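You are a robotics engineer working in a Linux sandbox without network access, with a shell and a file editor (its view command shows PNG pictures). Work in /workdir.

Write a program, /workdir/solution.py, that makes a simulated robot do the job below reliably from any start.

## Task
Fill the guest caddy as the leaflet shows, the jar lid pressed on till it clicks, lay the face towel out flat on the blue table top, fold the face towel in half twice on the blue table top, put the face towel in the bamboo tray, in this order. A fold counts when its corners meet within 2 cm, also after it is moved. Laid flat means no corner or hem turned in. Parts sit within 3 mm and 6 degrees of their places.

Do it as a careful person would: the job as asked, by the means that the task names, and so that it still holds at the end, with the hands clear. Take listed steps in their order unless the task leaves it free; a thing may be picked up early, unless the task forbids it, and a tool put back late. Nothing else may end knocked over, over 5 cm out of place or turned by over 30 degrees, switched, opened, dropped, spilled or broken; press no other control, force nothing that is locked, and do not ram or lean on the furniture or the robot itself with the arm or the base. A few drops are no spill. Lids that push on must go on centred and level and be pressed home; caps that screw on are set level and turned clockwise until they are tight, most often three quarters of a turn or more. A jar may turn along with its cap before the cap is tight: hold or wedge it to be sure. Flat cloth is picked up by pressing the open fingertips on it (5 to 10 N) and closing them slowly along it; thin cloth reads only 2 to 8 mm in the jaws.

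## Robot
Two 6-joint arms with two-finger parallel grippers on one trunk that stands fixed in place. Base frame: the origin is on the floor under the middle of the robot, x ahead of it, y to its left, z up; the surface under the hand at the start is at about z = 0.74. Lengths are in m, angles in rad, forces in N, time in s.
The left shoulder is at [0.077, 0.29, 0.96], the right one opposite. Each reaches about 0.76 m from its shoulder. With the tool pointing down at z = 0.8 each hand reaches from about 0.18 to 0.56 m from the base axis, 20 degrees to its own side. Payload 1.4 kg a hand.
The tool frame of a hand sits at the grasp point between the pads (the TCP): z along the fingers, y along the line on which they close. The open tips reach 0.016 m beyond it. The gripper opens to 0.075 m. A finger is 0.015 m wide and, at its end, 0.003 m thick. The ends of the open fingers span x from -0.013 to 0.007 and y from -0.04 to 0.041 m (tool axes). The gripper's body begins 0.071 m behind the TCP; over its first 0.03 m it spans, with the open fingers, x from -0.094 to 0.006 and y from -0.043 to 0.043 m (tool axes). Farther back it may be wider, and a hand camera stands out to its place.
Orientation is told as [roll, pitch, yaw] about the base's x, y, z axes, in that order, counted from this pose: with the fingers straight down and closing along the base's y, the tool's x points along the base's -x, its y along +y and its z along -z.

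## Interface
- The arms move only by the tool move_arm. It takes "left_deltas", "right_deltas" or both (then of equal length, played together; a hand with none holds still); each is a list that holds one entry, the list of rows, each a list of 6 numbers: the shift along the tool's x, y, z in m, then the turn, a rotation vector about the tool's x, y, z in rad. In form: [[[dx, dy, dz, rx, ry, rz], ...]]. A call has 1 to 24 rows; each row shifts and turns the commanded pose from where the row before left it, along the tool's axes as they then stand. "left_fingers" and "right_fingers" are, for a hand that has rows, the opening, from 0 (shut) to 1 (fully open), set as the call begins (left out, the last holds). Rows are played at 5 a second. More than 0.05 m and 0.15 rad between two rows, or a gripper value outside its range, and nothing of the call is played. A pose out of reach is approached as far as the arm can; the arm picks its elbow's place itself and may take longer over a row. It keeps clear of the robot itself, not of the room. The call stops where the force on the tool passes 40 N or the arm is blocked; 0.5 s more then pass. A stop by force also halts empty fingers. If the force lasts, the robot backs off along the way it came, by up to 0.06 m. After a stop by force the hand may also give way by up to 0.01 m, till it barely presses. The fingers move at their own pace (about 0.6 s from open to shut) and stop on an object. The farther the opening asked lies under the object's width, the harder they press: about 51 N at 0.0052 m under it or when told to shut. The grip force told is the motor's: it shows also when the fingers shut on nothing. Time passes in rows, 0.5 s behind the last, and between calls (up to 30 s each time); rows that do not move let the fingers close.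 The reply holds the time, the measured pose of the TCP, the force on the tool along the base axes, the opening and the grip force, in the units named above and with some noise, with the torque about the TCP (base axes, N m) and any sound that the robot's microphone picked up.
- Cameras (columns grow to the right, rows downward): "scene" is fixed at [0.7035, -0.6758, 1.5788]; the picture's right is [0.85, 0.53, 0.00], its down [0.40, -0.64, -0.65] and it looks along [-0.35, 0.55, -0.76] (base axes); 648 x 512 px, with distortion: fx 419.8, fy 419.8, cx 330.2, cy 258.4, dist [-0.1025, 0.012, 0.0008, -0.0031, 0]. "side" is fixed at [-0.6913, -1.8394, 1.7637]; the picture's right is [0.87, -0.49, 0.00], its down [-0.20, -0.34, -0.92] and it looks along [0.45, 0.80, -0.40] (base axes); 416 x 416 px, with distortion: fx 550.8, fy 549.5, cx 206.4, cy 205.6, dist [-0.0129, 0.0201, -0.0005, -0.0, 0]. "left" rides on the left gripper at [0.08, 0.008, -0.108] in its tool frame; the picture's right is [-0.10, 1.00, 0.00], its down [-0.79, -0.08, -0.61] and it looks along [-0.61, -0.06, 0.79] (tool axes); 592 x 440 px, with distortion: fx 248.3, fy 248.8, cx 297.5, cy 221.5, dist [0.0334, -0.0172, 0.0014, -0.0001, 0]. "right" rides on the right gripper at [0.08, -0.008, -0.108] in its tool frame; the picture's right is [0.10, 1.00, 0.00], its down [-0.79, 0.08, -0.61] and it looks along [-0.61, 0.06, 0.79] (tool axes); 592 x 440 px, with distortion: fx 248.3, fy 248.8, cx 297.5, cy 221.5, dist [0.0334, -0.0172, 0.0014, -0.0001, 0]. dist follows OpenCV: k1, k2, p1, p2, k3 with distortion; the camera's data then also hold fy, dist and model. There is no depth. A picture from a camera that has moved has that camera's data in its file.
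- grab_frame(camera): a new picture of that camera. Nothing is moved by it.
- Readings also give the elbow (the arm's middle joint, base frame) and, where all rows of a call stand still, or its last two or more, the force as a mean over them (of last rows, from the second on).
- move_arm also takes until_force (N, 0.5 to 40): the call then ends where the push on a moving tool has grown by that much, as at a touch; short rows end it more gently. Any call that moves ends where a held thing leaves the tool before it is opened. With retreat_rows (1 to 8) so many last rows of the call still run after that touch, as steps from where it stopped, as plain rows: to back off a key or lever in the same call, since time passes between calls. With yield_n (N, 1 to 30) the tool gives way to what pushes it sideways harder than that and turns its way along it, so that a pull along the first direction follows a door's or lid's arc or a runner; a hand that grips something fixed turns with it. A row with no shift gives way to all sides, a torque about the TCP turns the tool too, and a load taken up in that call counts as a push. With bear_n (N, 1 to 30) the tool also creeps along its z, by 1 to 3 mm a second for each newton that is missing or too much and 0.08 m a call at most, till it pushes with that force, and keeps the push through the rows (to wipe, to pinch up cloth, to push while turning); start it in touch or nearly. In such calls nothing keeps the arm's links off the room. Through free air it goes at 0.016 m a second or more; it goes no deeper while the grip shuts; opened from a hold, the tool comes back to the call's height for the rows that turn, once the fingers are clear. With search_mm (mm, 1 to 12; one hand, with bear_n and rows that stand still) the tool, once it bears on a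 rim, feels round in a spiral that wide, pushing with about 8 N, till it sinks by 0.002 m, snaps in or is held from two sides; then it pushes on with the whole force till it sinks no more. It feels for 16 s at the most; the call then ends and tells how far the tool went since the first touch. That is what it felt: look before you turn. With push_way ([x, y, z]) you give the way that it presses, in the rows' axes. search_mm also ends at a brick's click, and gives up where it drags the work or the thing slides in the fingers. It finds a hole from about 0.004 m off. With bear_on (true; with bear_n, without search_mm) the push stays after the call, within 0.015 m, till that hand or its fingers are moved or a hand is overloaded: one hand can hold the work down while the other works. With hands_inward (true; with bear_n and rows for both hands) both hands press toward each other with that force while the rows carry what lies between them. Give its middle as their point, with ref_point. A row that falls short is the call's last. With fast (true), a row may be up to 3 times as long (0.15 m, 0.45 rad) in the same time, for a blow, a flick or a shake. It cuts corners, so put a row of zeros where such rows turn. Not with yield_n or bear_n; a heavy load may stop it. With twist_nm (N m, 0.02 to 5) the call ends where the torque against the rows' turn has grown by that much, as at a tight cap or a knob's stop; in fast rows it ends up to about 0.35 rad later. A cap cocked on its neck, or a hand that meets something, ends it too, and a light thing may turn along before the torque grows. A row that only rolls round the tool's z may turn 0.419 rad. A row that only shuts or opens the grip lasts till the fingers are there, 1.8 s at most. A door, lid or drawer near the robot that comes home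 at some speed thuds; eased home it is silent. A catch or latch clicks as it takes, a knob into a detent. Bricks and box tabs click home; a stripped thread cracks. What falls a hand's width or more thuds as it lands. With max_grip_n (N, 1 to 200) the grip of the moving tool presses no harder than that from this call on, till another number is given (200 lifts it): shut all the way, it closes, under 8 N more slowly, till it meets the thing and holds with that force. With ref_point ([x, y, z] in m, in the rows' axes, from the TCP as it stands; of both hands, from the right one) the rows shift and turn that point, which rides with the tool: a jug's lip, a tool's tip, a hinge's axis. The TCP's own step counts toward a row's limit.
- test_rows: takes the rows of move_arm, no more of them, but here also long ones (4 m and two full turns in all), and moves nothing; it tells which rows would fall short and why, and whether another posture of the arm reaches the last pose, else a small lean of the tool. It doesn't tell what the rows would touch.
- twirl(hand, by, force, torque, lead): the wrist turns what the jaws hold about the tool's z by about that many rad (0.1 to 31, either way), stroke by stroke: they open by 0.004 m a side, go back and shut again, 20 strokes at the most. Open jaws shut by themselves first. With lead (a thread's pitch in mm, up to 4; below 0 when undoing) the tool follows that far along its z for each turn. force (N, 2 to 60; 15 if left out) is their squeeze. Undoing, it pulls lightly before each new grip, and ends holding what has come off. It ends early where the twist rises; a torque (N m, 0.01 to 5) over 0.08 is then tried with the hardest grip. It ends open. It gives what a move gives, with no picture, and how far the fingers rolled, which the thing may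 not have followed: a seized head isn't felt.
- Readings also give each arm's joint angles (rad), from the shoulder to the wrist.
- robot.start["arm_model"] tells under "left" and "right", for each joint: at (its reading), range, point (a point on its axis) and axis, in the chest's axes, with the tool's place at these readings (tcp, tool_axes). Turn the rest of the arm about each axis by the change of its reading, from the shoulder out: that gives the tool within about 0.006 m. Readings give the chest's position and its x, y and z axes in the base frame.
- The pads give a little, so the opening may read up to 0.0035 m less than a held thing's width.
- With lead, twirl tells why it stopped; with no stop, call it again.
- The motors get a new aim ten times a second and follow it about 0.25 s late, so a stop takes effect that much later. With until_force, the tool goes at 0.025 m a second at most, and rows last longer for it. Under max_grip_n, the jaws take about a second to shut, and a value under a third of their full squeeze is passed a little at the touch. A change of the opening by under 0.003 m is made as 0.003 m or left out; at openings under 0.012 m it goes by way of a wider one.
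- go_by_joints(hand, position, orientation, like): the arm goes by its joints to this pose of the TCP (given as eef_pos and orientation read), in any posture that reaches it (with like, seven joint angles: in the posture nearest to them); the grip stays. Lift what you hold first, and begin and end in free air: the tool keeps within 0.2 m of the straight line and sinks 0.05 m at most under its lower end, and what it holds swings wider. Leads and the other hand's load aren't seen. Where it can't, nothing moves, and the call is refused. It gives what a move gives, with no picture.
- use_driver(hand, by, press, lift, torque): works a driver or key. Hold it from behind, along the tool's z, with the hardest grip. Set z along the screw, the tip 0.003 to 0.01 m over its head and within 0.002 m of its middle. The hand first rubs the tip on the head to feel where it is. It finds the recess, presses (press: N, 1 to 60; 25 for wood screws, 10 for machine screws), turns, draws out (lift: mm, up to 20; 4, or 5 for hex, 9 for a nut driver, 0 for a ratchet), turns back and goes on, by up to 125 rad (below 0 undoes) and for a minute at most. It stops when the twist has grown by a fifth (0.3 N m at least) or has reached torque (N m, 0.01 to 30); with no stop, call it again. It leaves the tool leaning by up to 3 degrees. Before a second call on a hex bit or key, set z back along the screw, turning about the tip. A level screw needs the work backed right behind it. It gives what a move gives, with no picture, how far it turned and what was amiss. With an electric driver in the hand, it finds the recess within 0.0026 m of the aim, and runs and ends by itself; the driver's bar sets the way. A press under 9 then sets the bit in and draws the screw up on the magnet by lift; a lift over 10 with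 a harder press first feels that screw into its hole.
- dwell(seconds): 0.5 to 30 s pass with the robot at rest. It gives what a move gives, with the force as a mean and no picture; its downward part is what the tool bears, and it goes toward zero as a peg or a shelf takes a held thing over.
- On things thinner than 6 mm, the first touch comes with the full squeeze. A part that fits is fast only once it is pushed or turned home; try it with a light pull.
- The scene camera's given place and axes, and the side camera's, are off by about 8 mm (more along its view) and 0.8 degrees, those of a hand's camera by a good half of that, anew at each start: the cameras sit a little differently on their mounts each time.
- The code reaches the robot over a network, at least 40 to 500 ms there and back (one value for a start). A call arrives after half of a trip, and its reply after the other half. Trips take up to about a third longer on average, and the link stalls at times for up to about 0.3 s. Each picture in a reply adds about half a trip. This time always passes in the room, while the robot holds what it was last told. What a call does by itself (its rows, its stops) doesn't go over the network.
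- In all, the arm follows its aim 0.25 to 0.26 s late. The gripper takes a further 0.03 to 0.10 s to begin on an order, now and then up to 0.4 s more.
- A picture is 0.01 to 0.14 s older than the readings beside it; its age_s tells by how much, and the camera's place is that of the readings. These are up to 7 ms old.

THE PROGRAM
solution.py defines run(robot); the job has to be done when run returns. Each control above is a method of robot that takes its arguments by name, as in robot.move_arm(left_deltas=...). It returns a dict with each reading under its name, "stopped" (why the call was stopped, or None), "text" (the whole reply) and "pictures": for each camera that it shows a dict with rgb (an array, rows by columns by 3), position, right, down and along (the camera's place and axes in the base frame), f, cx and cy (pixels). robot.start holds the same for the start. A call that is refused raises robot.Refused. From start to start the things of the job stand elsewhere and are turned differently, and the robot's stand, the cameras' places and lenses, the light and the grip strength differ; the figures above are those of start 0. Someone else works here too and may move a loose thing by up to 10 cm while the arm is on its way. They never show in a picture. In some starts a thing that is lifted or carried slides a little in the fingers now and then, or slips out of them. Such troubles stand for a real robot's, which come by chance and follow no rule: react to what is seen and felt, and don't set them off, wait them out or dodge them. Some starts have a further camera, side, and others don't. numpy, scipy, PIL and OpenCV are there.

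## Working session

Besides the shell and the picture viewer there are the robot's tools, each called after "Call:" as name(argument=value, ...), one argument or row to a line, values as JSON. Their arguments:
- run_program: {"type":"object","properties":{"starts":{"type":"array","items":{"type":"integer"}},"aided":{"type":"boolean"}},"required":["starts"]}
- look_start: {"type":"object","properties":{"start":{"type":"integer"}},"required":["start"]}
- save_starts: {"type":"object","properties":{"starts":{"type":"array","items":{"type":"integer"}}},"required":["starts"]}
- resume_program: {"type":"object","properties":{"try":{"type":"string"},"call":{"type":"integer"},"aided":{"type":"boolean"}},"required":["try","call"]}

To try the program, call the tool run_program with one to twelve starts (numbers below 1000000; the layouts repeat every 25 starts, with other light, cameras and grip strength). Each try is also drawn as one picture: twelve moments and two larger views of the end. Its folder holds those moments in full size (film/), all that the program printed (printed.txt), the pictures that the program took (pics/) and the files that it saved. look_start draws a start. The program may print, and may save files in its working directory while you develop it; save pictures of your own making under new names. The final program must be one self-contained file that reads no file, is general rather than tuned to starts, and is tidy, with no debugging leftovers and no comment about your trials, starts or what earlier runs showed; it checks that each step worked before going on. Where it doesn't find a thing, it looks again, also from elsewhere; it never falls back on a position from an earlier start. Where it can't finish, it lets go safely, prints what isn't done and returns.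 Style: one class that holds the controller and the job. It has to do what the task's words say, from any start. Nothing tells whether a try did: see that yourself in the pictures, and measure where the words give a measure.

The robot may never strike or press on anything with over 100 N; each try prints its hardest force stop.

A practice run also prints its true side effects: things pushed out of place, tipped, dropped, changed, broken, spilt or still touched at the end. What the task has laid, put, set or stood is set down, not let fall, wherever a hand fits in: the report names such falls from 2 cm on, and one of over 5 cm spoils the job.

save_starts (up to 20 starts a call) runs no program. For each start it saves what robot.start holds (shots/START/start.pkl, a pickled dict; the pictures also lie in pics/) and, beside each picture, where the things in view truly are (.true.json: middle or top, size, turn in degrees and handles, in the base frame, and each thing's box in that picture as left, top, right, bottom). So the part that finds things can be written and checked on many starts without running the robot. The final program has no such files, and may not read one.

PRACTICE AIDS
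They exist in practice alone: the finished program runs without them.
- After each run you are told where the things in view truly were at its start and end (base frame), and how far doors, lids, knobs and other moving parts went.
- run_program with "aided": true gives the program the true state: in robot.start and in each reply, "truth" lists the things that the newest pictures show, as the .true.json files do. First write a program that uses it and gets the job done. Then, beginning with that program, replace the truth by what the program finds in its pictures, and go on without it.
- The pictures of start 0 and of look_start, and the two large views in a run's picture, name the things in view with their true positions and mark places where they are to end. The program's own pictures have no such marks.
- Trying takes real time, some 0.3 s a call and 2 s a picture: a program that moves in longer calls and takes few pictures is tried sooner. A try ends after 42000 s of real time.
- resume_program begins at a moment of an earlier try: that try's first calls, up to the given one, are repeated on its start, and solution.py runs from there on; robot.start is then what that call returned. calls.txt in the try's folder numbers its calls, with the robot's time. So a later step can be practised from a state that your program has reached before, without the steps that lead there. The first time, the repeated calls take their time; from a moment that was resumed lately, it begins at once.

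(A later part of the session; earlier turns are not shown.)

Call:
run_program(
  starts=[1,26,51,6,31,56,7,32,57,15,40,65],
  aided=true,
)

```text
start 1: the program ran to its end; ended at 465 s after 225 calls; force stops 0; side effects: none; picture: runs/046_start1/film.png
truly, at the start (base frame, m): tooth mug middle [0.414, 0.314, 0.782], turned -97.0 degrees; balm jar middle [0.301, 0.327, 0.767], turned -106.0 degrees; soap dish middle [0.385, 0.088, 0.753], turned -152.0 degrees; lotion bottle middle [0.445, 0.168, 0.784], turned -90.0 degrees; guest soap middle [0.39, 0.394, 0.751], turned -112.0 degrees; jar lid middle [0.341, 0.194, 0.747], turned -49.0 degrees; face towel middle [0.511, -0.2, 0.762], its own corners [[0.58, -0.107, 0.743], [0.553, -0.245, 0.743], [0.546, -0.296, 0.744], [0.394, -0.121, 0.749]], 31% lying open; blue table top top [0.63, -0.12, 0.74], turned -90.0 degrees; bamboo tray top [0.455, -0.47, 0.745], turned -90.0 degrees; guest caddy middle [0.53, 0.19, 0.751], turned -90.0 degrees; bamboo tray middle [0.455, -0.47, 0.751], turned -90.0 degrees
truly, at the end (base frame, m): tooth mug middle [0.414, 0.314, 0.782], turned -97.0 degrees; balm jar middle [0.301, 0.327, 0.767], turned -106.0 degrees; soap dish middle [0.385, 0.088, 0.753], turned -152.0 degrees; lotion bottle middle [0.445, 0.168, 0.784], turned -90.0 degrees; guest soap middle [0.39, 0.394, 0.751], turned -112.0 degrees; jar lid middle [0.341, 0.194, 0.747], turned -49.0 degrees; face towel middle [0.448, -0.254, 0.756], its own corners [[0.348, -0.243, 0.785], [0.538, -0.178, 0.748], [0.551, -0.168, 0.743], [0.384, -0.341, 0.748]], 37% lying open; blue table top top [0.63, -0.12, 0.74], turned -90.0 degrees; bamboo tray top [0.455, -0.47, 0.745],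 turned -90.0 degrees; bamboo tray middle [0.455, -0.47, 0.751], turned -90.0 degrees; guest caddy middle [0.53, 0.19, 0.751], turned -90.0 degrees
ystemError('enough')
                     ^^^^^^^^^^^^^^^^^^^^^^^^^^^
SystemError: enough

start 26: the program ran to its end; ended at 405 s after 206 calls; force stops 0; side effects: none; picture: runs/046_start26/film.png
truly, at the start (base frame, m): tooth mug middle [0.414, 0.314, 0.782], turned -97.0 degrees; balm jar middle [0.301, 0.327, 0.767], turned -106.0 degrees; soap dish middle [0.385, 0.088, 0.753], turned -152.0 degrees; lotion bottle middle [0.445, 0.168, 0.784], turned -90.0 degrees; guest soap middle [0.39, 0.394, 0.751], turned -112.0 degrees; jar lid middle [0.341, 0.194, 0.747], turned -49.0 degrees; face towel middle [0.511, -0.2, 0.762], its own corners [[0.58, -0.107, 0.743], [0.553, -0.245, 0.743], [0.546, -0.296, 0.744], [0.394, -0.121, 0.749]], 31% lying open; blue table top top [0.63, -0.12, 0.74], turned -90.0 degrees; bamboo tray top [0.455, -0.47, 0.745], turned -90.0 degrees; guest caddy middle [0.53, 0.19, 0.751], turned -90.0 degrees; bamboo tray middle [0.455, -0.47, 0.751], turned -90.0 degrees
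truly, at the end (base frame, m): tooth mug middle [0.414, 0.314, 0.782], turned -97.0 degrees; balm jar middle [0.301, 0.327, 0.767], turned -106.0 degrees; soap dish middle [0.385, 0.088, 0.753], turned -152.0 degrees; lotion bottle middle [0.445, 0.168, 0.784], turned -90.0 degrees; guest soap middle [0.39, 0.394, 0.751], turned -112.0 degrees; jar lid middle [0.341, 0.194, 0.747], turned -49.0 degrees; face towel middle [0.455, -0.258, 0.756], its own corners [[0.43, -0.267, 0.743], [0.582, -0.277, 0.744], [0.494, -0.194, 0.772], [0.31, -0.191, 0.762]], 34% lying open; blue table top top [0.63, -0.12, 0.74], turned -90.0 degrees; bamboo tray top [0.455, -0.47, 0.745], turned -90.0 degrees; bamboo tray middle [0.455, -0.47, 0.751], turned -90.0 degrees; guest caddy middle [0.53, 0.19, 0.751], turned -90.0 degrees
ystemError('enough')
                     ^^^^^^^^^^^^^^^^^^^^^^^^^^^
SystemError: enough

start 51: the program ran to its end; ended at 344 s after 155 calls; force stops 0; side effects: none; picture: runs/046_start51/film.png
truly, at the start (base frame, m): tooth mug middle [0.414, 0.314, 0.782], turned -97.0 degrees; balm jar middle [0.301, 0.327, 0.767], turned -106.0 degrees; soap dish middle [0.385, 0.088, 0.753], turned -152.0 degrees; lotion bottle middle [0.445, 0.168, 0.784], turned -90.0 degrees; guest soap middle [0.39, 0.394, 0.751], turned -112.0 degrees; jar lid middle [0.341, 0.194, 0.747], turned -49.0 degrees; face towel middle [0.511, -0.2, 0.762], its own corners [[0.58, -0.107, 0.743], [0.553, -0.245, 0.743], [0.546, -0.296, 0.744], [0.394, -0.121, 0.749]], 31% lying open; blue table top top [0.63, -0.12, 0.74], turned -90.0 degrees; bamboo tray top [0.455, -0.47, 0.745], turned -90.0 degrees; guest caddy middle [0.53, 0.19, 0.751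], turned -90.0 degrees; bamboo tray middle [0.455, -0.47, 0.751], turned -90.0 degrees
truly, at the end (base frame, m): tooth mug middle [0.414, 0.314, 0.782], turned -97.0 degrees; balm jar middle [0.301, 0.327, 0.767], turned -106.0 degrees; soap dish middle [0.385, 0.088, 0.753], turned -152.0 degrees; lotion bottle middle [0.445, 0.168, 0.784], turned -90.0 degrees; guest soap middle [0.39, 0.394, 0.751], turned -112.0 degrees; jar lid middle [0.341, 0.194, 0.747], turned -49.0 degrees; face towel middle [0.48, -0.253, 0.754], its own corners [[0.446, -0.17, 0.743], [0.598, -0.285, 0.747], [0.513, -0.189, 0.743], [0.3, -0.206, 0.754]], 43% lying open; blue table top top [0.63, -0.12, 0.74], turned -90.0 degrees; bamboo tray top [0.455, -0.47, 0.745], turned -90.0 degrees; bamboo tray middle [0.455, -0.47, 0.751], turned -90.0 degrees; glazed planter middle [0.885, -0.59, 0.825], turned -90.0 degrees
Towel: the towel is not where it was seen
Towel: the towel is not where it was seen
Towel: the towel is not where it was seen
Towel: the towel is not where it was seen
Towel: the towel is not where it was seen
ystemError('enough')
                     ^^^^^^^^^^^^^^^^^^^^^^^^^^^
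SystemError: enough

start 6: the program ran to its end; ended at 447 s after 216 calls; force stops 0; side effects: none; picture: runs/046_start6/film.png
truly, at the start (base frame, m): tooth mug middle [0.426, 0.554, 0.782], turned 162.0 degrees; balm jar middle [0.328, 0.45, 0.767], turned 18.0 degrees; soap dish middle [0.294, 0.345, 0.753], turned 9.0 degrees; lotion bottle middle [0.255, 0.212, 0.784], turned -48.0 degrees; guest soap middle [0.258, 0.562, 0.751], turned 3.0 degrees; jar lid middle [0.385, 0.342, 0.747], turned -173.0 degrees; face towel middle [0.525, -0.006, 0.761], its own corners [[0.555, 0.11, 0.743], [0.57, -0.038, 0.743], [0.578, -0.097, 0.748], [0.406, 0.057, 0.749]], 33% lying open; blue table top top [0.58, 0.03, 0.74], turned -90.0 degrees; bamboo tray top [0.405, -0.32, 0.745], turned -90.0 degrees; bamboo tray middle [0.405, -0.32, 0.751], turned -90.0 degrees; guest caddy middle [0.48, 0.34, 0.751], turned -90.0 degrees
truly, at the end (base frame, m): tooth mug middle [0.426, 0.554, 0.782], turned 162.0 degrees; balm jar middle [0.328, 0.45, 0.767], turned 18.0 degrees; soap dish middle [0.294, 0.345, 0.753], turned 9.0 degrees; lotion bottle middle [0.255, 0.212, 0.784], turned -48.0 degrees; guest soap middle [0.258, 0.562, 0.751], turned 3.0 degrees; jar lid middle [0.385, 0.342, 0.747], turned -173.0 degrees; face towel middle [0.318, -0.021, 0.749], its own corners [[0.411, -0.138, 0.743], [0.36, -0.183, 0.743], [0.406, 0.113, 0.743], [0.354, 0.116, 0.76]], 50% lying open; blue table top top [0.58, 0.03, 0.74], turned -90.0 degrees; bamboo tray top [0.405, -0.32, 0.745], turned -90.0 degrees; bamboo tray middle [0.405, -0.32, 0.751], turned -90.0 degrees; guest caddy middle [0.48, 0.34, 0.751], turned -90.0 degrees
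ystemError('enough')
                     ^^^^^^^^^^^^^^^^^^^^^^^^^^^
SystemError: enough

start 31: the program ran to its end; ended at 443 s after 212 calls; force stops 0; side effects: none; picture: runs/046_start31/film.png
truly, at the start (base frame, m): tooth mug middle [0.426, 0.554, 0.782], turned 162.0 degrees; balm jar middle [0.328, 0.45, 0.767], turned 18.0 degrees; soap dish middle [0.294, 0.345, 0.753], turned 9.0 degrees; lotion bottle middle [0.255, 0.212, 0.784], turned -48.0 degrees; guest soap middle [0.258, 0.562, 0.751], turned 3.0 degrees; jar lid middle [0.385, 0.342, 0.747], turned -173.0 degrees; face towel middle [0.525, -0.006, 0.761], its own corners [[0.555, 0.11, 0.743], [0.57, -0.038, 0.743], [0.578, -0.097, 0.748], [0.406, 0.057, 0.749]], 33% lying open; blue table top top [0.58, 0.03, 0.74], turned -90.0 degrees; bamboo tray top [0.405, -0.32, 0.745], turned -90.0 degrees; guest caddy middle [0.48, 0.34, 0.751], turned -90.0 degrees; bamboo tray middle [0.405, -0.32, 0.751], turned -90.0 degrees; leaflet middle [0.671, 0.308, 0.873], turned -93.0 degrees
truly, at the end (base frame, m): tooth mug middle [0.426, 0.554, 0.782], turned 162.0 degrees; balm jar middle [0.328, 0.45, 0.767], turned 18.0 degrees; soap dish middle [0.294, 0.345, 0.753], turned 9.0 degrees; lotion bottle middle [0.255, 0.212, 0.784], turned -48.0 degrees; guest soap middle [0.258, 0.562, 0.751], turned 3.0 degrees; jar lid middle [0.385, 0.342, 0.747], turned -173.0 degrees; face towel middle [0.385, -0.087, 0.762], its own corners [[0.452, -0.155, 0.744], [0.29, -0.074, 0.769], [0.432, -0.073, 0.743], [0.468, -0.143, 0.743]], 25% lying open; blue table top top [0.58, 0.03, 0.74], turned -90.0 degrees; bamboo tray top [0.405, -0.32, 0.745], turned -90.0 degrees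; bamboo tray middle [0.405, -0.32, 0.751], turned -90.0 degrees; guest caddy middle [0.48, 0.34, 0.751], turned -90.0 degrees; leaflet middle [0.671, 0.308, 0.873], turned -93.0 degrees
Towel: the towel is not where it was seen
ystemError('enough')
                     ^^^^^^^^^^^^^^^^^^^^^^^^^^^
SystemError: enough

start 56: the program ran to its end; ended at 459 s after 219 calls; force stops 0; side effects: none; picture: runs/046_start56/film.png
truly, at the start (base frame, m): tooth mug middle [0.426, 0.553, 0.782], turned 162.0 degrees; balm jar middle [0.328, 0.45, 0.767], turned 18.0 degrees; soap dish middle [0.294, 0.345, 0.753], turned 9.0 degrees; lotion bottle middle [0.255, 0.212, 0.784], turned -48.0 degrees; guest soap middle [0.259, 0.562, 0.751], turned 3.0 degrees; jar lid middle [0.385, 0.342, 0.747], turned -173.0 degrees; face towel middle [0.525, -0.006, 0.761], its own corners [[0.555, 0.11, 0.743], [0.57, -0.038, 0.743], [0.578, -0.097, 0.748], [0.406, 0.057, 0.749]], 33% lying open; bamboo tray top [0.405, -0.32, 0.745], turned -90.0 degrees; guest caddy middle [0.48, 0.34, 0.751], turned -90.0 degrees; leaflet middle [0.671, 0.307, 0.873], turned -93.0 degrees; bamboo tray middle [0.405, -0.32, 0.751], turned -90.0 degrees
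truly, at the end (base frame, m): tooth mug middle [0.426, 0.553, 0.782], turned 162.0 degrees; balm jar middle [0.328, 0.45, 0.767], turned 18.0 degrees; soap dish middle [0.294, 0.345, 0.753], turned 9.0 degrees; lotion bottle middle [0.255, 0.212, 0.784], turned -48.0 degrees; guest soap middle [0.259, 0.562, 0.751], turned 3.0 degrees; jar lid middle [0.385, 0.342, 0.747], turned -173.0 degrees; face towel middle [0.331, -0.02, 0.747], its own corners [[0.464, -0.123, 0.748], [0.366, 0.153, 0.754], [0.396, 0.085, 0.749], [0.324, -0.182, 0.748]], 59% lying open; blue table top top [0.58, 0.03, 0.74], turned -90.0 degrees; bamboo tray top [0.404, -0.324, 0.745], turned -90.0 degrees; bamboo tray middle [0.404, -0.324, 0.751], turned -90.0 degrees; guest caddy middle [0.48, 0.34, 0.751], turned -90.0 degrees
ystemError('enough')
                     ^^^^^^^^^^^^^^^^^^^^^^^^^^^
SystemError: enough

start 7: the program ran to its end; ended at 401 s after 185 calls; force stops 0; side effects: none; picture: runs/046_start7/film.png
truly, at the start (base frame, m): tooth mug middle [0.402, 0.377, 0.782], turned 29.0 degrees; balm jar middle [0.385, 0.21, 0.767], turned -111.0 degrees; soap dish middle [0.301, 0.107, 0.753], turned -19.0 degrees; lotion bottle middle [0.39, 0.053, 0.784], turned 155.0 degrees; guest soap middle [0.266, 0.241, 0.751], turned -28.0 degrees; jar lid middle [0.286, 0.332, 0.747], turned 150.0 degrees; face towel middle [0.444, -0.266, 0.759], its own corners [[0.523, -0.179, 0.743], [0.472, -0.318, 0.743], [0.454, -0.372, 0.747], [0.342, -0.162, 0.749]], 35% lying open; blue table top top [0.58, -0.17, 0.74], turned -90.0 degrees; bamboo tray top [0.405, -0.52, 0.745], turned -90.0 degrees; guest caddy middle [0.48, 0.14, 0.751], turned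 -90.0 degrees
truly, at the end (base frame, m): tooth mug middle [0.402, 0.377, 0.782], turned 29.0 degrees; balm jar middle [0.385, 0.21, 0.767], turned -111.0 degrees; soap dish middle [0.301, 0.107, 0.753], turned -19.0 degrees; lotion bottle middle [0.39, 0.053, 0.784], turned 155.0 degrees; guest soap middle [0.266, 0.241, 0.751], turned -28.0 degrees; jar lid middle [0.286, 0.332, 0.747], turned 150.0 degrees; face towel middle [0.393, -0.193, 0.743], its own corners [[0.541, -0.046, 0.743], [0.535, -0.345, 0.743], [0.245, -0.332, 0.743], [0.247, -0.045, 0.743]], 100% lying open; blue table top top [0.58, -0.17, 0.74], turned -90.0 degrees; bamboo tray top [0.405, -0.52, 0.745], turned -90.0 degrees; bamboo tray middle [0.405, -0.52, 0.751], turned -90.0 degrees; guest caddy middle [0.48, 0.14, 0.751], turned -90.0 degrees
Towel: the towel is not where it was seen
Towel: no way to take the towel's sides
Towel: no way to take the towel's sides
ystemError('enough')
                     ^^^^^^^^^^^^^^^^^^^^^^^^^^^
SystemError: enough

start 32: the program ran to its end; ended at 424 s after 181 calls; force stops 0; side effects: none; picture: runs/046_start32/film.png
truly, at the start (base frame, m): tooth mug middle [0.402, 0.377, 0.782], turned 29.0 degrees; balm jar middle [0.385, 0.21, 0.767], turned -111.0 degrees; soap dish middle [0.301, 0.107, 0.753], turned -19.0 degrees; lotion bottle middle [0.39, 0.053, 0.784], turned 155.0 degrees; guest soap middle [0.266, 0.241, 0.751], turned -28.0 degrees; jar lid middle [0.286, 0.332, 0.747], turned 150.0 degrees; face towel middle [0.444, -0.266, 0.759], its own corners [[0.523, -0.179, 0.743], [0.472, -0.318, 0.743], [0.454, -0.372, 0.747], [0.342, -0.162, 0.749]], 35% lying open; blue table top top [0.58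, -0.17, 0.74], turned -90.0 degrees; bamboo tray top [0.405, -0.52, 0.745], turned -90.0 degrees; guest caddy middle [0.48, 0.14, 0.751], turned -90.0 degrees; bamboo tray middle [0.405, -0.52, 0.751], turned -90.0 degrees
truly, at the end (base frame, m): tooth mug middle [0.402, 0.377, 0.782], turned 29.0 degrees; balm jar middle [0.385, 0.21, 0.767], turned -111.0 degrees; soap dish middle [0.301, 0.107, 0.753], turned -19.0 degrees; lotion bottle middle [0.39, 0.053, 0.784], turned 155.0 degrees; guest soap middle [0.266, 0.241, 0.751], turned -28.0 degrees; jar lid middle [0.286, 0.332, 0.747], turned 150.0 degrees; face towel middle [0.399, -0.182, 0.743], its own corners [[0.537, -0.025, 0.743], [0.551, -0.322, 0.743], [0.256, -0.333, 0.747], [0.245, -0.046, 0.747]], 100% lying open; blue table top top [0.58, -0.17, 0.74], turned -90.0 degrees; bamboo tray top [0.405, -0.52, 0.745], turned -90.0 degrees; bamboo tray middle [0.405, -0.52, 0.751], turned -90.0 degrees; guest caddy middle [0.48, 0.14, 0.751], turned -90.0 degrees
Towel: no way to take the towel's sides
Towel: no way to take the towel's sides
Towel: no way to take the towel's sides
ystemError('enough')
                     ^^^^^^^^^^^^^^^^^^^^^^^^^^^
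SystemError: enough

start 57: the program ran to its end; ended at 305 s after 154 calls; force stops 0; side effects: none; picture: runs/046_start57/film.png
truly, at the start (base frame, m): tooth mug middle [0.402, 0.377, 0.782], turned 29.0 degrees; balm jar middle [0.385, 0.21, 0.767], turned -111.0 degrees; soap dish middle [0.301, 0.107, 0.753], turned -19.0 degrees; lotion bottle middle [0.39, 0.053, 0.784], turned 155.0 degrees; guest soap middle [0.266, 0.241, 0.751], turned -28.0 degrees; jar lid middle [0.286, 0.332, 0.747], turned 150.0 degrees; face towel middle [0.444, -0.266, 0.759], its own corners [[0.523, -0.179, 0.743], [0.472, -0.318, 0.743], [0.454, -0.372, 0.747], [0.342, -0.162, 0.749]], 35% lying open; blue table top top [0.58, -0.17, 0.74], turned -90.0 degrees; bamboo tray top [0.405, -0.52, 0.745], turned -90.0 degrees; bamboo tray middle [0.405, -0.52, 0.751], turned -90.0 degrees; guest caddy middle [0.48, 0.14, 0.751], turned -90.0 degrees
truly, at the end (base frame, m): tooth mug middle [0.402, 0.377, 0.782], turned 29.0 degrees; balm jar middle [0.385, 0.21, 0.767], turned -111.0 degrees; soap dish middle [0.301, 0.107, 0.753], turned -19.0 degrees; lotion bottle middle [0.39, 0.053, 0.784], turned 155.0 degrees; guest soap middle [0.266, 0.241, 0.751], turned -28.0 degrees; jar lid middle [0.286, 0.332, 0.747], turned 150.0 degrees; face towel middle [0.396, -0.192, 0.743], its own corners [[0.539, -0.345, 0.743], [0.247, -0.333, 0.743], [0.249, -0.045, 0.743], [0.54, -0.047, 0.749]], 100% lying open; blue table top top [0.58, -0.17, 0.74], turned -90.0 degrees; bamboo tray top [0.405, -0.52, 0.745], turned -90.0 degrees; bamboo tray middle [0.405, -0.52, 0.751], turned -90.0 degrees; guest caddy middle [0.48, 0.14, 0.751], turned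 -90.0 degrees
Towel: left hand out of reach, approached as far as the arm can
Towel: no way to take the towel's sides
Towel: no way to take the towel's sides
Towel: no way to take the towel's sides
Towel: no way to take the towel's sides
Towel: no way to take the towel's sides
ystemError('enough')
                     ^^^^^^^^^^^^^^^^^^^^^^^^^^^
SystemError: enough

start 15: the program ran to its end; ended at 479 s after 210 calls; force stops 0; side effects: none; picture: runs/046_start15/film.png
truly, at the start (base frame, m): tooth mug middle [0.229, 0.432, 0.782], turned -3.0 degrees; balm jar middle [0.325, 0.409, 0.767], turned -77.0 degrees; soap dish middle [0.297, 0.264, 0.753], turned -113.0 degrees; lotion bottle middle [0.22, 0.306, 0.784], turned -90.0 degrees; guest soap middle [0.224, 0.524, 0.751], turned -160.0 degrees; jar lid middle [0.39, 0.57, 0.747], turned -75.0 degrees; face towel middle [0.419, 0.001, 0.76], its own corners [[0.451, 0.113, 0.743], [0.476, -0.032, 0.743], [0.484, -0.084, 0.749], [0.282, 0.04, 0.748]], 35% lying open; blue table top top [0.53, 0.03, 0.74], turned -90.0 degrees; bamboo tray top [0.355, -0.32, 0.745], turned -90.0 degrees; guest caddy middle [0.43, 0.34, 0.751], turned -90.0 degrees; bamboo tray middle [0.355, -0.32, 0.751], turned -90.0 degrees; leaflet middle [0.688, 0.348, 0.873], turned -107.0 degrees
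truly, at the end (base frame, m): tooth mug middle [0.229, 0.432, 0.782], turned -3.0 degrees; balm jar middle [0.325, 0.409, 0.767], turned -77.0 degrees; soap dish middle [0.297, 0.264, 0.753], turned -113.0 degrees; lotion bottle middle [0.22, 0.306, 0.784], turned -90.0 degrees; guest soap middle [0.224, 0.524, 0.751], turned -160.0 degrees; jar lid middle [0.39, 0.57, 0.747], turned -75.0 degrees; face towel middle [0.314, 0.017, 0.748], its own corners [[0.239, -0.142, 0.763], [0.256, 0.118, 0.743], [0.391, 0.158, 0.765], [0.481, -0.061, 0.743]], 62% lying open; blue table top top [0.53, 0.03, 0.74], turned -90.0 degrees; bamboo tray top [0.355, -0.321, 0.745], turned -90.0 degrees; bamboo tray middle [0.355, -0.321, 0.751], turned -90.0 degrees; guest caddy middle [0.43, 0.34, 0.751], turned -90.0 degrees
ystemError('enough')
                     ^^^^^^^^^^^^^^^^^^^^^^^^^^^
SystemError: enough

start 40: the program ran to its end; ended at 221 s after 117 calls; force stops 0; side effects: none; picture: runs/046_start40/film.png
truly, at the start (base frame, m): tooth mug middle [0.229, 0.432, 0.782], turned -3.0 degrees; balm jar middle [0.325, 0.409, 0.767], turned -77.0 degrees; soap dish middle [0.297, 0.264, 0.753], turned -113.0 degrees; lotion bottle middle [0.22, 0.306, 0.784], turned -90.0 degrees; guest soap middle [0.224, 0.524, 0.751], turned -160.0 degrees; jar lid middle [0.39, 0.57, 0.747], turned -75.0 degrees; face towel middle [0.419, 0.001, 0.76], its own corners [[0.451, 0.113, 0.743], [0.476, -0.032, 0.743], [0.484, -0.084, 0.749], [0.282, 0.04, 0.748]], 35% lying open; blue table top top [0.53, 0.03, 0.74], turned -90.0 degrees; bamboo tray top [0.355, -0.32, 0.745], turned -90.0 degrees; guest caddy middle [0.43, 0.34, 0.751], turned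 -90.0 degrees; bamboo tray middle [0.355, -0.32, 0.751], turned -90.0 degrees; leaflet middle [0.688, 0.348, 0.873], turned -107.0 degrees
truly, at the end (base frame, m): tooth mug middle [0.229, 0.432, 0.782], turned -3.0 degrees; balm jar middle [0.325, 0.409, 0.767], turned -77.0 degrees; soap dish middle [0.297, 0.264, 0.753], turned -113.0 degrees; lotion bottle middle [0.22, 0.306, 0.784], turned -90.0 degrees; guest soap middle [0.224, 0.524, 0.751], turned -160.0 degrees; jar lid middle [0.39, 0.57, 0.747], turned -75.0 degrees; face towel middle [0.361, -0.013, 0.744], its own corners [[0.209, -0.143, 0.751], [0.489, -0.171, 0.754], [0.516, 0.125, 0.743], [0.223, 0.141, 0.743]], 98% lying open; blue table top top [0.53, 0.03, 0.74], turned -90.0 degrees; bamboo tray top [0.355, -0.32, 0.745], turned -90.0 degrees; bamboo tray middle [0.355, -0.32, 0.751], turned -90.0 degrees; guest caddy middle [0.43, 0.34, 0.751], turned -90.0 degrees
Towel: the towel is not where it was seen
Towel: stopped in row 3 (right hand): the arm was blocked (forearm on the other arm); the commanded pose is now the measured one
Towel: stopped in row 5 (left hand): the arm was blocked (forearm on the other arm); the commanded pose is now the measured one
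Towel: stopped in row 4 (left hand): the arm was blocked (forearm on the other arm); the commanded pose is now the measured one
Towel: stopped in row 3 (right hand): the arm was blocked; the commanded pose is now the measured one
Towel: the towel is not where it was seen
ystemError('enough')
                     ^^^^^^^^^^^^^^^^^^^^^^^^^^^
SystemError: enough

start 65: the program ran to its end; ended at 419 s after 220 calls; force stops 0; side effects: none; picture: runs/046_start65/film.png
truly, at the start (base frame, m): tooth mug middle [0.229, 0.432, 0.782], turned -3.0 degrees; balm jar middle [0.325, 0.409, 0.767], turned -77.0 degrees; soap dish middle [0.297, 0.264, 0.753], turned -113.0 degrees; lotion bottle middle [0.22, 0.306, 0.784], turned -90.0 degrees; guest soap middle [0.224, 0.524, 0.751], turned -160.0 degrees; jar lid middle [0.39, 0.57, 0.747], turned -75.0 degrees; face towel middle [0.419, 0.001, 0.76], its own corners [[0.451, 0.113, 0.743], [0.476, -0.032, 0.743], [0.484, -0.084, 0.749], [0.282, 0.04, 0.748]], 35% lying open; blue table top top [0.53, 0.03, 0.74], turned -90.0 degrees; bamboo tray top [0.355, -0.32, 0.745], turned -90.0 degrees; guest caddy middle [0.43, 0.34, 0.751], turned -90.0 degrees; bamboo tray middle [0.355, -0.32, 0.751], turned -90.0 degrees
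truly, at the end (base frame, m): tooth mug middle [0.229, 0.432, 0.782], turned -3.0 degrees; balm jar middle [0.325, 0.409, 0.767], turned -77.0 degrees; soap dish middle [0.297, 0.264, 0.753], turned -113.0 degrees; lotion bottle middle [0.22, 0.306, 0.784], turned -90.0 degrees; guest soap middle [0.224, 0.524, 0.751], turned -160.0 degrees; jar lid middle [0.39, 0.57, 0.747], turned -75.0 degrees; face towel middle [0.323, -0.01, 0.749], its own corners [[0.444, -0.012, 0.752], [0.265, -0.159, 0.744], [0.465, -0.043, 0.745], [0.256, 0.154, 0.749]], 47% lying open; blue table top top [0.53, 0.03, 0.74], turned -90.0 degrees; bamboo tray top [0.355, -0.32, 0.745], turned -90.0 degrees; guest caddy middle [0.43, 0.34, 0.751], turned -90.0 degrees; bamboo tray middle [0.355, -0.32, 0.751], turned -90.0 degrees
Towel: left hand out of reach, approached as far as the arm can
ystemError('enough')
                     ^^^^^^^^^^^^^^^^^^^^^^^^^^^
SystemError: enough
```

```bash
cd /workdir; ls runs | tail -12 | tr '\n' ' '; stat -c '%y' runs/046_start1/log.txt runs/046_start65/log.txt; cat > dev/seq.sh <<'EOF'
#!/bin/bash
# seq.sh RUN: one line per start with the steps and how open the towel lay after each
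for d in /workdir/runs/${1}_start*; do echo -n "${d##*start}: "; grep -E '^\[[0-9]+ [0-9]+\] ([a-z0-9]+\.end|END|TROUBLE [a-z0-9]+ )' $d/log.txt | grep -v 'TROUBLE in' | sed -E 's/^\[([0-9]+) [0-9]+\] (f2|tray)\.end .*wide ([0-9]+).*/\2@\1(w\3)/; s/^\[([0-9]+) [0-9]+\] f1\.end .*near \[([0-9, ]+)\].*/f1@\1(\2)/; s/^\[([0-9]+) [0-9]+\] ([a-z0-9]+)\.end .*open ([0-9.]+) .*/\2@\1(\3)/; s/^\[[0-9 ]+\] TROUBLE.*/!/; s/^\[[0-9 ]+\] END.*wide ([0-9]+).*/END(w\1)/; s/, /,/g' | tr '\n' ' '; echo; done
EOF
chmod +x dev/seq.sh; dev/seq.sh 046
```

```text
046_start1 046_start15 046_start26 046_start31 046_start32 046_start40 046_start51 046_start56 046_start57 046_start6 046_start65 046_start7 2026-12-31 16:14:27.956294095 +0000
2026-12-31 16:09:38.840283528 +0000
1: lay@40(0.96) lay@69(0.99) lay@95(0.99) f1@126(10,10,10,10) f2@153(w186) lay@176(0.47) lay@201(0.5) down@224(0.37) shake@225(0.37) 
15: lay@35(0.99) f1@58(12,11,11,12) f2@85(w70) tray@107(w229) down@130(0.35) shake@131(0.35) lay@155(0.87) lay@181(0.72) lay@210(0.62) 
26: lay@40(0.94) lay@66(1.0) f1@90(8,13,13,8) f2@116(w61) tray@136(w238) down@158(0.43) shake@159(0.43) down@182(0.33) shake@183(0.33) down@205(0.32) shake@206(0.34) 
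31: lay@36(1.0) lay@61(0.98) f1@88(13,24,24,13) f2@115(w216) ! lay@124(0.28) down@127(0.28) lay@156(1.0) f1@185(12,12,9,9) f2@212(w191) 
32: lay@43(1.0) lay@70(1.0) lay@93(0.94) lay@117(0.93) lay@143(1.0) ! f1@154(293,295,287,287) down@157(1.0) ! f1@165(293,295,287,287) down@168(1.0) ! f1@178(293,295,287,287) down@181(1.0) 
40: ! lay@23(0.35) down@26(0.35) down@30(0.35) down@34(0.35) down@38(0.35) down@42(0.35) ! lay@63(0.39) down@66(0.44) lay@90(0.96) lay@117(0.98) 
51: lay@41(0.59) lay@64(0.58) down@85(0.43) shake@86(0.43) ! lay@96(0.43) down@99(0.43) ! lay@110(0.43) down@113(0.43) ! shake@124(0.43) down@127(0.43) ! shake@139(0.43) down@142(0.43) ! lay@152(0.43) down@155(0.43) 
56: lay@34(1.0) f1@59(13,22,22,13) f2@84(w45) tray@105(w203) down@136(0.3) shake@137(0.3) lay@163(0.61) lay@190(0.59) lay@219(0.59) 
57: down@41(0.44) shake@42(0.44) ! lay@66(0.41) down@70(0.61) lay@94(1.0) ! f1@105(292,288,288,291) down@108(1.0) ! f1@116(292,288,288,291) down@119(1.0) ! f1@128(292,288,288,291) down@131(1.0) ! f1@140(292,288,288,291) down@143(1.0) ! f1@151(292,288,288,291) down@154(1.0) 
6: lay@34(0.97) f1@64(6,12,12,6) f2@90(w119) lay@115(0.81) lay@139(0.71) down@165(0.42) shake@166(0.42) down@190(0.39) shake@191(0.39) lay@216(0.5) 
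65: lay@39(0.99) lay@71(0.98) lay@96(0.99) f1@130(15,18,18,15) f2@157(w129) down@178(0.29) shake@179(0.29) lay@203(0.48) ! lay@217(0.47) down@220(0.47) 
7: ! shake@28(0.35) down@31(0.35) lay@57(0.93) lay@82(0.95) lay@108(0.95) lay@134(0.93) lay@161(1.0) ! f1@172(294,290,287,287) down@175(1.0) ! f1@182(294,290,287,287) down@185(1.0) 
```

```bash
cd /workdir; cat > dev/f2.py <<'EOF'
"f2.py RUN [starts]: corners through the second fold, ordered held B, held A, free B, free A"
import sys,re,glob,numpy as np,ast
for d in sorted(glob.glob(f'/workdir/runs/{sys.argv[1]}_start*')):
    s=d.split('start')[1]
    if sys.argv[2:] and s not in sys.argv[2:]: continue
    L=open(d+'/log.txt').read().split('\n'); order=None; last=None
    for l in L:
        if 'VARIANT' in l: var=l.split('VARIANT ')[1].replace(' ','')
        m=re.match(r'\[(\d+) \d+\] (\S+) (\[\[.*?\]\]) open .*wide (\d+) \[.*?, (.*?)\] (.*)',l)
        if m:
            c=np.array(ast.literal_eval(m[3]))
            if m[2] in('look',): last=c
            if order is not None and m[2].startswith(('f2','tray')): print('  ',m[1],m[2],' '.join('%d,%d,%d'%(x,y,z-740) for x,y,z in c[order]),'w',m[4],'j',m[5],m[6].replace(' ','')[1:-1])
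        if 'STEP f2' in l:
            o=np.argsort(last[:,1]); h=sorted(o[:2],key=lambda i:-last[i,2]); f=[next(j for j in o[2:] if (j-i)%2) for i in h]; order=h+f
            print(s,var if 'var' in dir() else '','\n   strip',' '.join('%d,%d,%d'%(x,y,z-740) for x,y,z in last[order]))
        if 'STEP lay' in l or 'LAY' in l or 'STEP shake' in l: order=None
        if order is not None and (' near r' in l or 'TROUBLE' in l): print('     ',l.replace(', ',',')[:80])
EOF
python dev/f2.py 046 56 26 15 6 1 | grep -v "tray\."
```

```text
1 fold_again{'grip':(0.03,0.42,0.42,0.016),'inside':0.018} 
   strip 454,-293,5 444,-296,3 459,4,11 450,0,3
      [132 272] near right [457,-298] [-3,1]
   138 f2.s1 450,-297,7 443,-299,3 459,0,11 451,-4,3 w 299 j 3.1 [383,-287,749]
   140 f2.c2 412,-204,316 333,-111,106 453,-208,29 453,-137,5 w 154 j 2.3 
   142 f2.c3 421,-286,317 278,-242,118 461,-286,29 438,-178,4 w 188 j 2.3 
   145 f2.c4 447,-70,125 291,-206,7 468,-270,3 438,-174,3 w 207 j 2.3 
      [146 294] near right [466,-281] [9,-27]
   148 f2.c5 452,-275,38 289,-214,6 469,-270,3 438,-175,3 w 189 j 2.3 
   150 f2.c6 457,-274,12 291,-219,3 469,-270,3 438,-175,3 w 185 j 2.3 [392,-264,760]
   153 f2.end 458,-275,6 290,-219,3 469,-270,3 438,-175,3 w 186 j 23.4 
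15 fold_again{'grip':(0.048,0.25,0.25,0.024),'inside':0.026} 
   strip 453,-146,5 446,-154,3 443,150,9 447,139,3
      [64 143] near right [461,-164] [-4,1]
   70 f2.s1 444,-148,9 431,-150,3 446,144,9 449,133,3 w 294 j 4.3 [382,-144,747]
   72 f2.c2 417,-59,324 422,-50,312 472,15,49 445,-40,23 w 92 j 4.3 
   74 f2.c3 419,-139,330 425,-130,316 475,-105,48 429,-146,26 w 66 j 4.3 
   77 f2.c4 433,72,131 432,82,119 475,-90,3 418,-130,6 w 212 j 4.3 
      [78 168] near right [480,-121] [20,-1]
   80 f2.c5 454,-116,53 453,-106,44 475,-90,3 418,-130,5 w 70 j 4.0 
   82 f2.c6 461,-110,33 450,-105,29 475,-90,3 418,-130,9 w 70 j 4.0 [400,-100,760]
   85 f2.end 452,-122,4 450,-113,3 475,-90,3 418,-130,5 w 70 j 24.2 
      [92 194] near right [472,-130] [1,5]
26 fold_again{'grip':(0.036,0.33,0.7,0.024),'inside':0.026} 
   strip 438,-293,3 450,-289,3 453,-1,4 459,5,10
      [96 190] near right [454,-297] [-2,0]
   101 f2.s1 427,-292,8 439,-291,4 454,-6,4 460,-2,10 w 292 j 4.0 [377,-275,748]
   103 f2.c2 424,-189,325 427,-192,331 456,-161,32 487,-149,50 w 75 j 4.0 
   105 f2.c3 422,-270,326 425,-273,333 457,-263,33 489,-253,50 w 69 j 4.0 
   108 f2.c4 442,-51,123 451,-54,129 435,-250,3 488,-217,3 w 199 j 4.0 
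      [109 210] near right [485,-248] [30,4]
   111 f2.c5 464,-229,53 473,-238,57 435,-250,3 488,-217,3 w 62 j 4.0 
   113 f2.c6 462,-235,14 472,-237,14 435,-247,5 488,-216,3 w 61 j 4.0 [408,-224,760]
   116 f2.end 464,-235,6 473,-237,4 435,-247,3 488,-216,3 w 61 j 23.9 
      [123 232] near right [485,-239] [4,3]
56 fold_again{'grip':(0.036,0.33,0.33,0.03),'inside':0.032} 
   strip 434,-181,11 455,-174,3 445,114,3 457,120,5
      [65 133] near right [457,-184] [-3,0]
   69 f2.s1 428,-178,20 448,-178,6 446,108,3 459,113,5 w 293 j 4.3 [381,-159,750]
   71 f2.c2 427,-76,318 432,-85,322 440,-77,21 470,-85,40 w 44 j 4.1 
   73 f2.c3 423,-159,325 429,-167,328 446,-177,29 485,-163,49 w 62 j 4.1 
   76 f2.c4 441,56,119 453,49,123 431,-145,4 470,-121,3 w 201 j 4.1 
      [77 154] near right [469,-155] [11,-16]
   79 f2.c5 449,-144,55 460,-153,53 431,-145,3 470,-121,3 w 46 j 4.1 
   81 f2.c6 445,-146,29 455,-149,27 429,-145,3 469,-121,3 w 47 j 4.1 [396,-122,762]
   84 f2.end 446,-152,8 457,-148,3 430,-141,3 469,-118,3 w 45 j 24.0 
      [91 177] near right [462,-154] [1,1]
6 fold_again{'grip':(0.03,0.42,0.42,0.016),'inside':0.018} 
   strip 446,-180,3 455,-172,3 447,119,3 452,122,8
      [70 138] near right [459,-184] [0,1]
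   75 f2.s1 444,-185,8 451,-179,7 449,113,3 454,115,8 w 300 j 4.1 [386,-175,748]
   77 f2.c2 387,-79,322 431,-68,329 376,-98,25 407,-101,38 w 63 j 3.1 
   79 f2.c3 396,-166,323 430,-152,332 399,-176,26 432,-171,38 w 39 j 3.1 
   82 f2.c4 379,42,121 444,64,116 405,-173,24 511,-121,3 w 240 j 3.1 
      [83 160] near right [487,-180] [28,-41]
   85 f2.c5 440,-176,27 463,-168,31 406,-173,8 511,-123,3 w 116 j 3.1 
   87 f2.c6 443,-172,13 462,-162,4 402,-176,3 511,-123,3 w 121 j 2.4 [413,-163,762]
   90 f2.end 442,-174,19 466,-166,7 403,-174,3 511,-123,3 w 119 j 23.5 
```

```bash
cd /workdir; cat dev/t_sc.py; python dev/t_sc.py 6 260 046_26:101 046_26:103 046_26:105 046_26:108 046_26:111 046_26:116 046_56:69 046_56:71 046_56:73 046_56:76 046_56:79 046_56:84 046_15:70 046_15:72 046_15:74 046_15:77 046_15:80 046_15:85
```

```text
# t_sc.py cols size RUN_start:call ... : crops of the last scene (or cam) picture at or before a call, centred on the towel, with true corners
from lib import *
cols,size=int(sys.argv[1]),int(sys.argv[2]); ims=[];labs=[];C={}
for a in sys.argv[3:]:
    r,n,cam=(a.split(':')+['scene'])[:3]; r=r.replace('_','_start')
    if r not in C: C[r]=run_log(r)['calls']
    rr=next(x[2] for x in C[r][int(n)-1::-1] if x[0]=='grab_frame' and x[1]['camera']==cam); v=make_view(rr['pictures'][cam]); t=towel_truth(rr)
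    px=project(v,np.array(t['own_corners'])); c=np.array(t.get('centre') or t['middle']); m=project(v,c); s=size/max(np.ptp(px,axis=0).max()*1.25+50,0.3*v.matrix[0,0]/norm(c-v.place))
    M=np.array([[s,0,size/2-s*m[0]],[0,s,size/2-s*m[1]]]); o=cv2.warpAffine(bgr(rr['pictures'][cam]),M,(size,size),flags=cv2.INTER_CUBIC)
    if os.environ.get('MK'):
      for i,p in enumerate(px*s+M[:,2]): dots(o,p,1,(0,0,255),2); cv2.putText(o,str(i),tuple((p+4).astype(int).tolist()),0,.5,(0,0,255),1)
    ims.append(o); labs.append(a)
montage(ims,cols,'view/a.png',1.0,None,labs)
```

View /workdir/view/a.png

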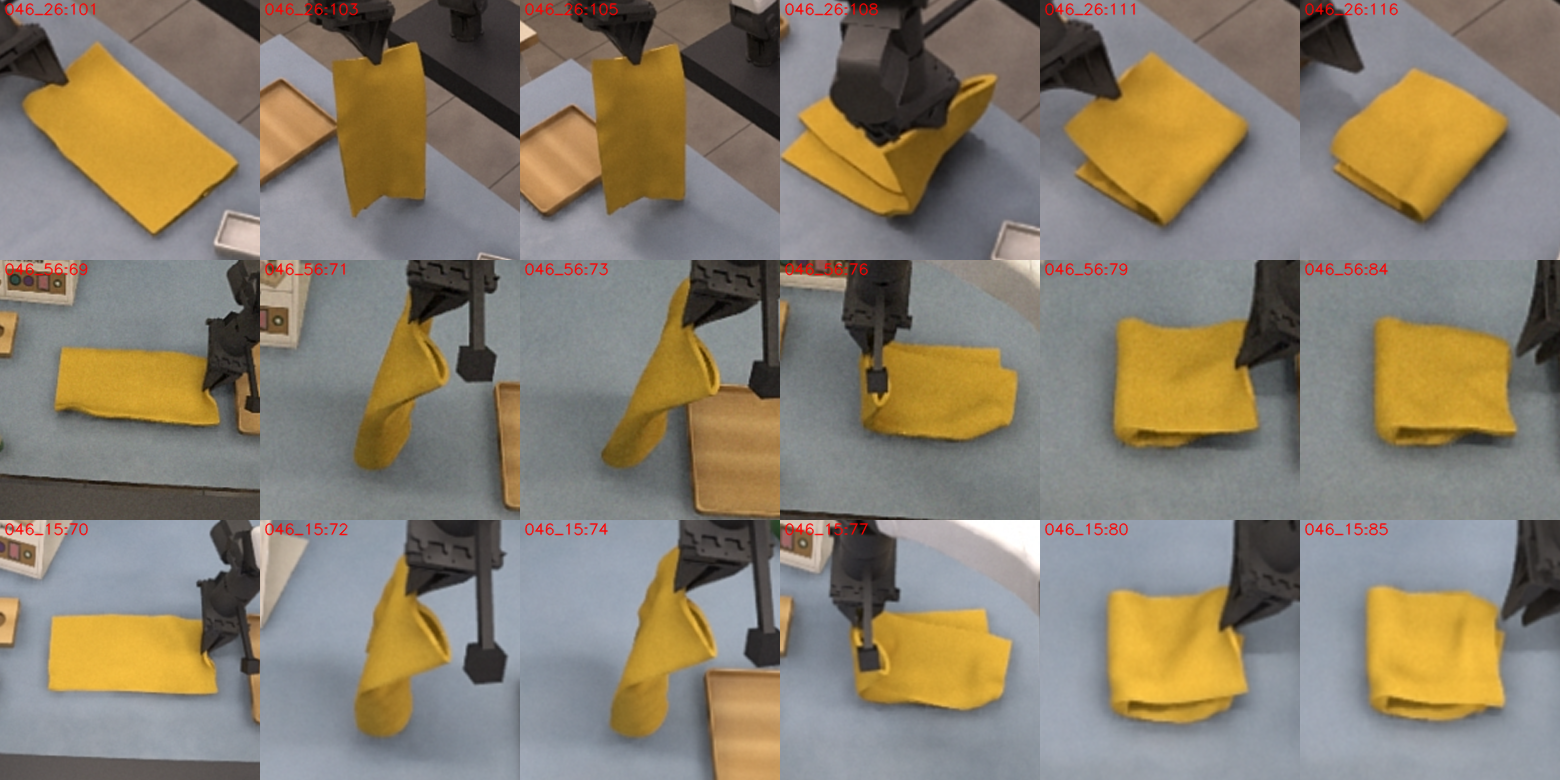

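```bash
cd /workdir/dev; cat > /tmp/t.py <<'EOF'
import sys; sys.path.insert(0,'/workdir/dev')
from t_flip import *
J=full_job(12)
def need(xy,z,yaw,roll,hand='right'):
    for p in np.arange(0,1.0,.05):
        pose=tip_at(at(xy,z),tool_axes(yaw,p,roll))
        if J.reaches(hand,pose,raised(pose,.03),opening=.036): return '%.2f'%p
    return ' -  '
print('scoop at left end: least pitch; columns yaw 0 .2 .4 (roll -.33) | roll -.6')
for x in (.33,.36,.39,.42):
    for y in (0,.05,.09): print(x,y,[need((x,y),.75,a,-.33) for a in (0,.2,.4)],[need((x,y),.75,a,-.6) for a in (0,.2,.4)])
print('put at right end: max roll for pitch 0,.3,.5')
for x,y in ((.39,-.2),(.42,-.2),(.39,-.4),(.42,-.4)):
    o=[]
    for p in (0,.3,.5,.65):
        ok_=[r for r in np.arange(0,1.3,.1) if J.reaches('right',tip_at(at((x,y),.762),tool_axes(0,p,r)),opening=.02) and hand_points(*tip_at(at((x,y),.762),tool_axes(0,p,r)),.02)[:len(HAND_BODY),2].min()>.77]
        o.append(ok_ and round(max(ok_),1))
    print(x,y,o)
EOF
python /tmp/t.py; cd ..; dev/lg.sh 046 'f1\.(p|end)' 175 | grep -v == | sed -E 's/ open.*wide [0-9]+//' | grep -v '743\],\[[0-9]*,-[0-9]*,743\],\[24' | cut -c1-150 | head -20
```

```text
scoop at left end: least pitch; columns yaw 0 .2 .4 (roll -.33) | roll -.6
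0.33 0 ['0.00', '0.00', '0.00'] ['0.35', '0.20', '0.10']
0.33 0.05 ['0.20', '0.10', '0.05'] [' -  ', ' -  ', '0.25']
0.33 0.09 ['0.40', '0.30', '0.20'] [' -  ', ' -  ', ' -  ']
0.36 0 ['0.05', '0.00', '0.00'] ['0.40', '0.25', '0.15']
0.36 0.05 ['0.25', '0.20', '0.15'] ['0.65', '0.45', '0.30']
0.36 0.09 ['0.50', '0.35', '0.30'] ['0.85', '0.65', '0.45']
0.39 0 ['0.15', '0.10', '0.05'] ['0.45', '0.30', '0.20']
0.39 0.05 ['0.35', '0.25', '0.20'] ['0.70', '0.50', '0.35']
0.39 0.09 ['0.55', '0.45', '0.35'] ['0.90', '0.65', '0.50']
0.42 0 ['0.25', '0.15', '0.10'] ['0.50', '0.35', '0.25']
0.42 0.05 ['0.45', '0.35', '0.25'] ['0.75', '0.55', '0.40']
0.42 0.09 ['0.65', '0.50', '0.40'] ['0.95', '0.70', '0.55']
put at right end: max roll for pitch 0,.3,.5
0.39 -0.2 [np.float64(0.9), np.float64(0.8), np.float64(0.8), np.float64(0.5)]
0.42 -0.2 [np.float64(0.9), np.float64(0.8), np.float64(0.8), np.float64(0.5)]
0.39 -0.4 [np.float64(0.8), np.float64(0.8), np.float64(0.8), np.float64(0.5)]
0.42 -0.4 [np.float64(0.8), np.float64(0.8), np.float64(0.8), np.float64(0.5)]
[120 245] f1.p1 [[560,3,743],[552,-294,743],[302,-289,746],[310,4,751]] [3.9,3.5] [[432,-30,755],[430,-264,759]]
[126 260] f1.end [[459,4,751],[454,-293,745],[444,-296,743],[450,0,743]] [29.6,30.4] []
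[58 130] f1.end [[443,150,749],[453,-146,745],[446,-154,743],[447,139,743]] [30.4,29.5] []
[84 166] f1.p1 [[557,7,743],[559,-288,743],[309,-292,744],[302,0,743]] [4.0,4.0] [[432,-24,756],[440,-271,757]]
[90 179] f1.end [[459,5,750],[450,-289,743],[438,-293,743],[453,-1,744]] [29.8,29.8] []
[82 177] f1.p1 [[504,129,743],[523,-168,743],[271,-178,749],[266,118,745]] [3.8,3.8] [[394,95,756],[398,-148,756]]
[88 192] f1.end [[448,117,745],[456,-178,743],[434,-188,743],[437,110,743]] [29.7,29.7] []
[179 380] f1.p1 [[513,-164,743],[264,-153,743],[263,136,748],[515,128,750]] [3.8,3.8] [[387,104,756],[389,-137,759]]
[185 396] f1.end [[454,-187,745],[453,-175,743],[451,113,743],[459,108,755]] [29.7,29.7] []
[154 377] f1.end [[537,-25,743],[551,-322,743],[256,-333,747],[245,-46,747]] [75.0,75.0] []
[165 395] f1.end [[537,-25,743],[551,-322,743],[256,-333,747],[245,-46,747]] [75.0,75.0] []
[178 420] f1.end [[537,-25,743],[551,-322,743],[256,-333,747],[245,-46,747]] [75.0,75.0] []
[53 107] f1.p1 [[527,108,743],[504,-187,743],[253,-170,745],[276,122,743]] [3.8,3.8] [[404,83,756],[382,-154,758]]
[59 122] f1.end [[457,120,745],[455,-174,743],[434,-181,751],[445,114,743]] [29.7,29.7] []
[58 112] f1.p1 [[525,116,743],[513,-177,743],[262,-171,745],[273,125,743]] [4.1,4.1] [[401,90,757],[387,-152,756]]
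[64 127] f1.end [[452,122,748],[455,-172,743],[446,-180,743],[447,119,743]] [29.9,29.9] []
[130 256] f1.end [[440,151,747],[457,-144,743],[445,-157,746],[450,140,743]] [30.1,30.1] []
```

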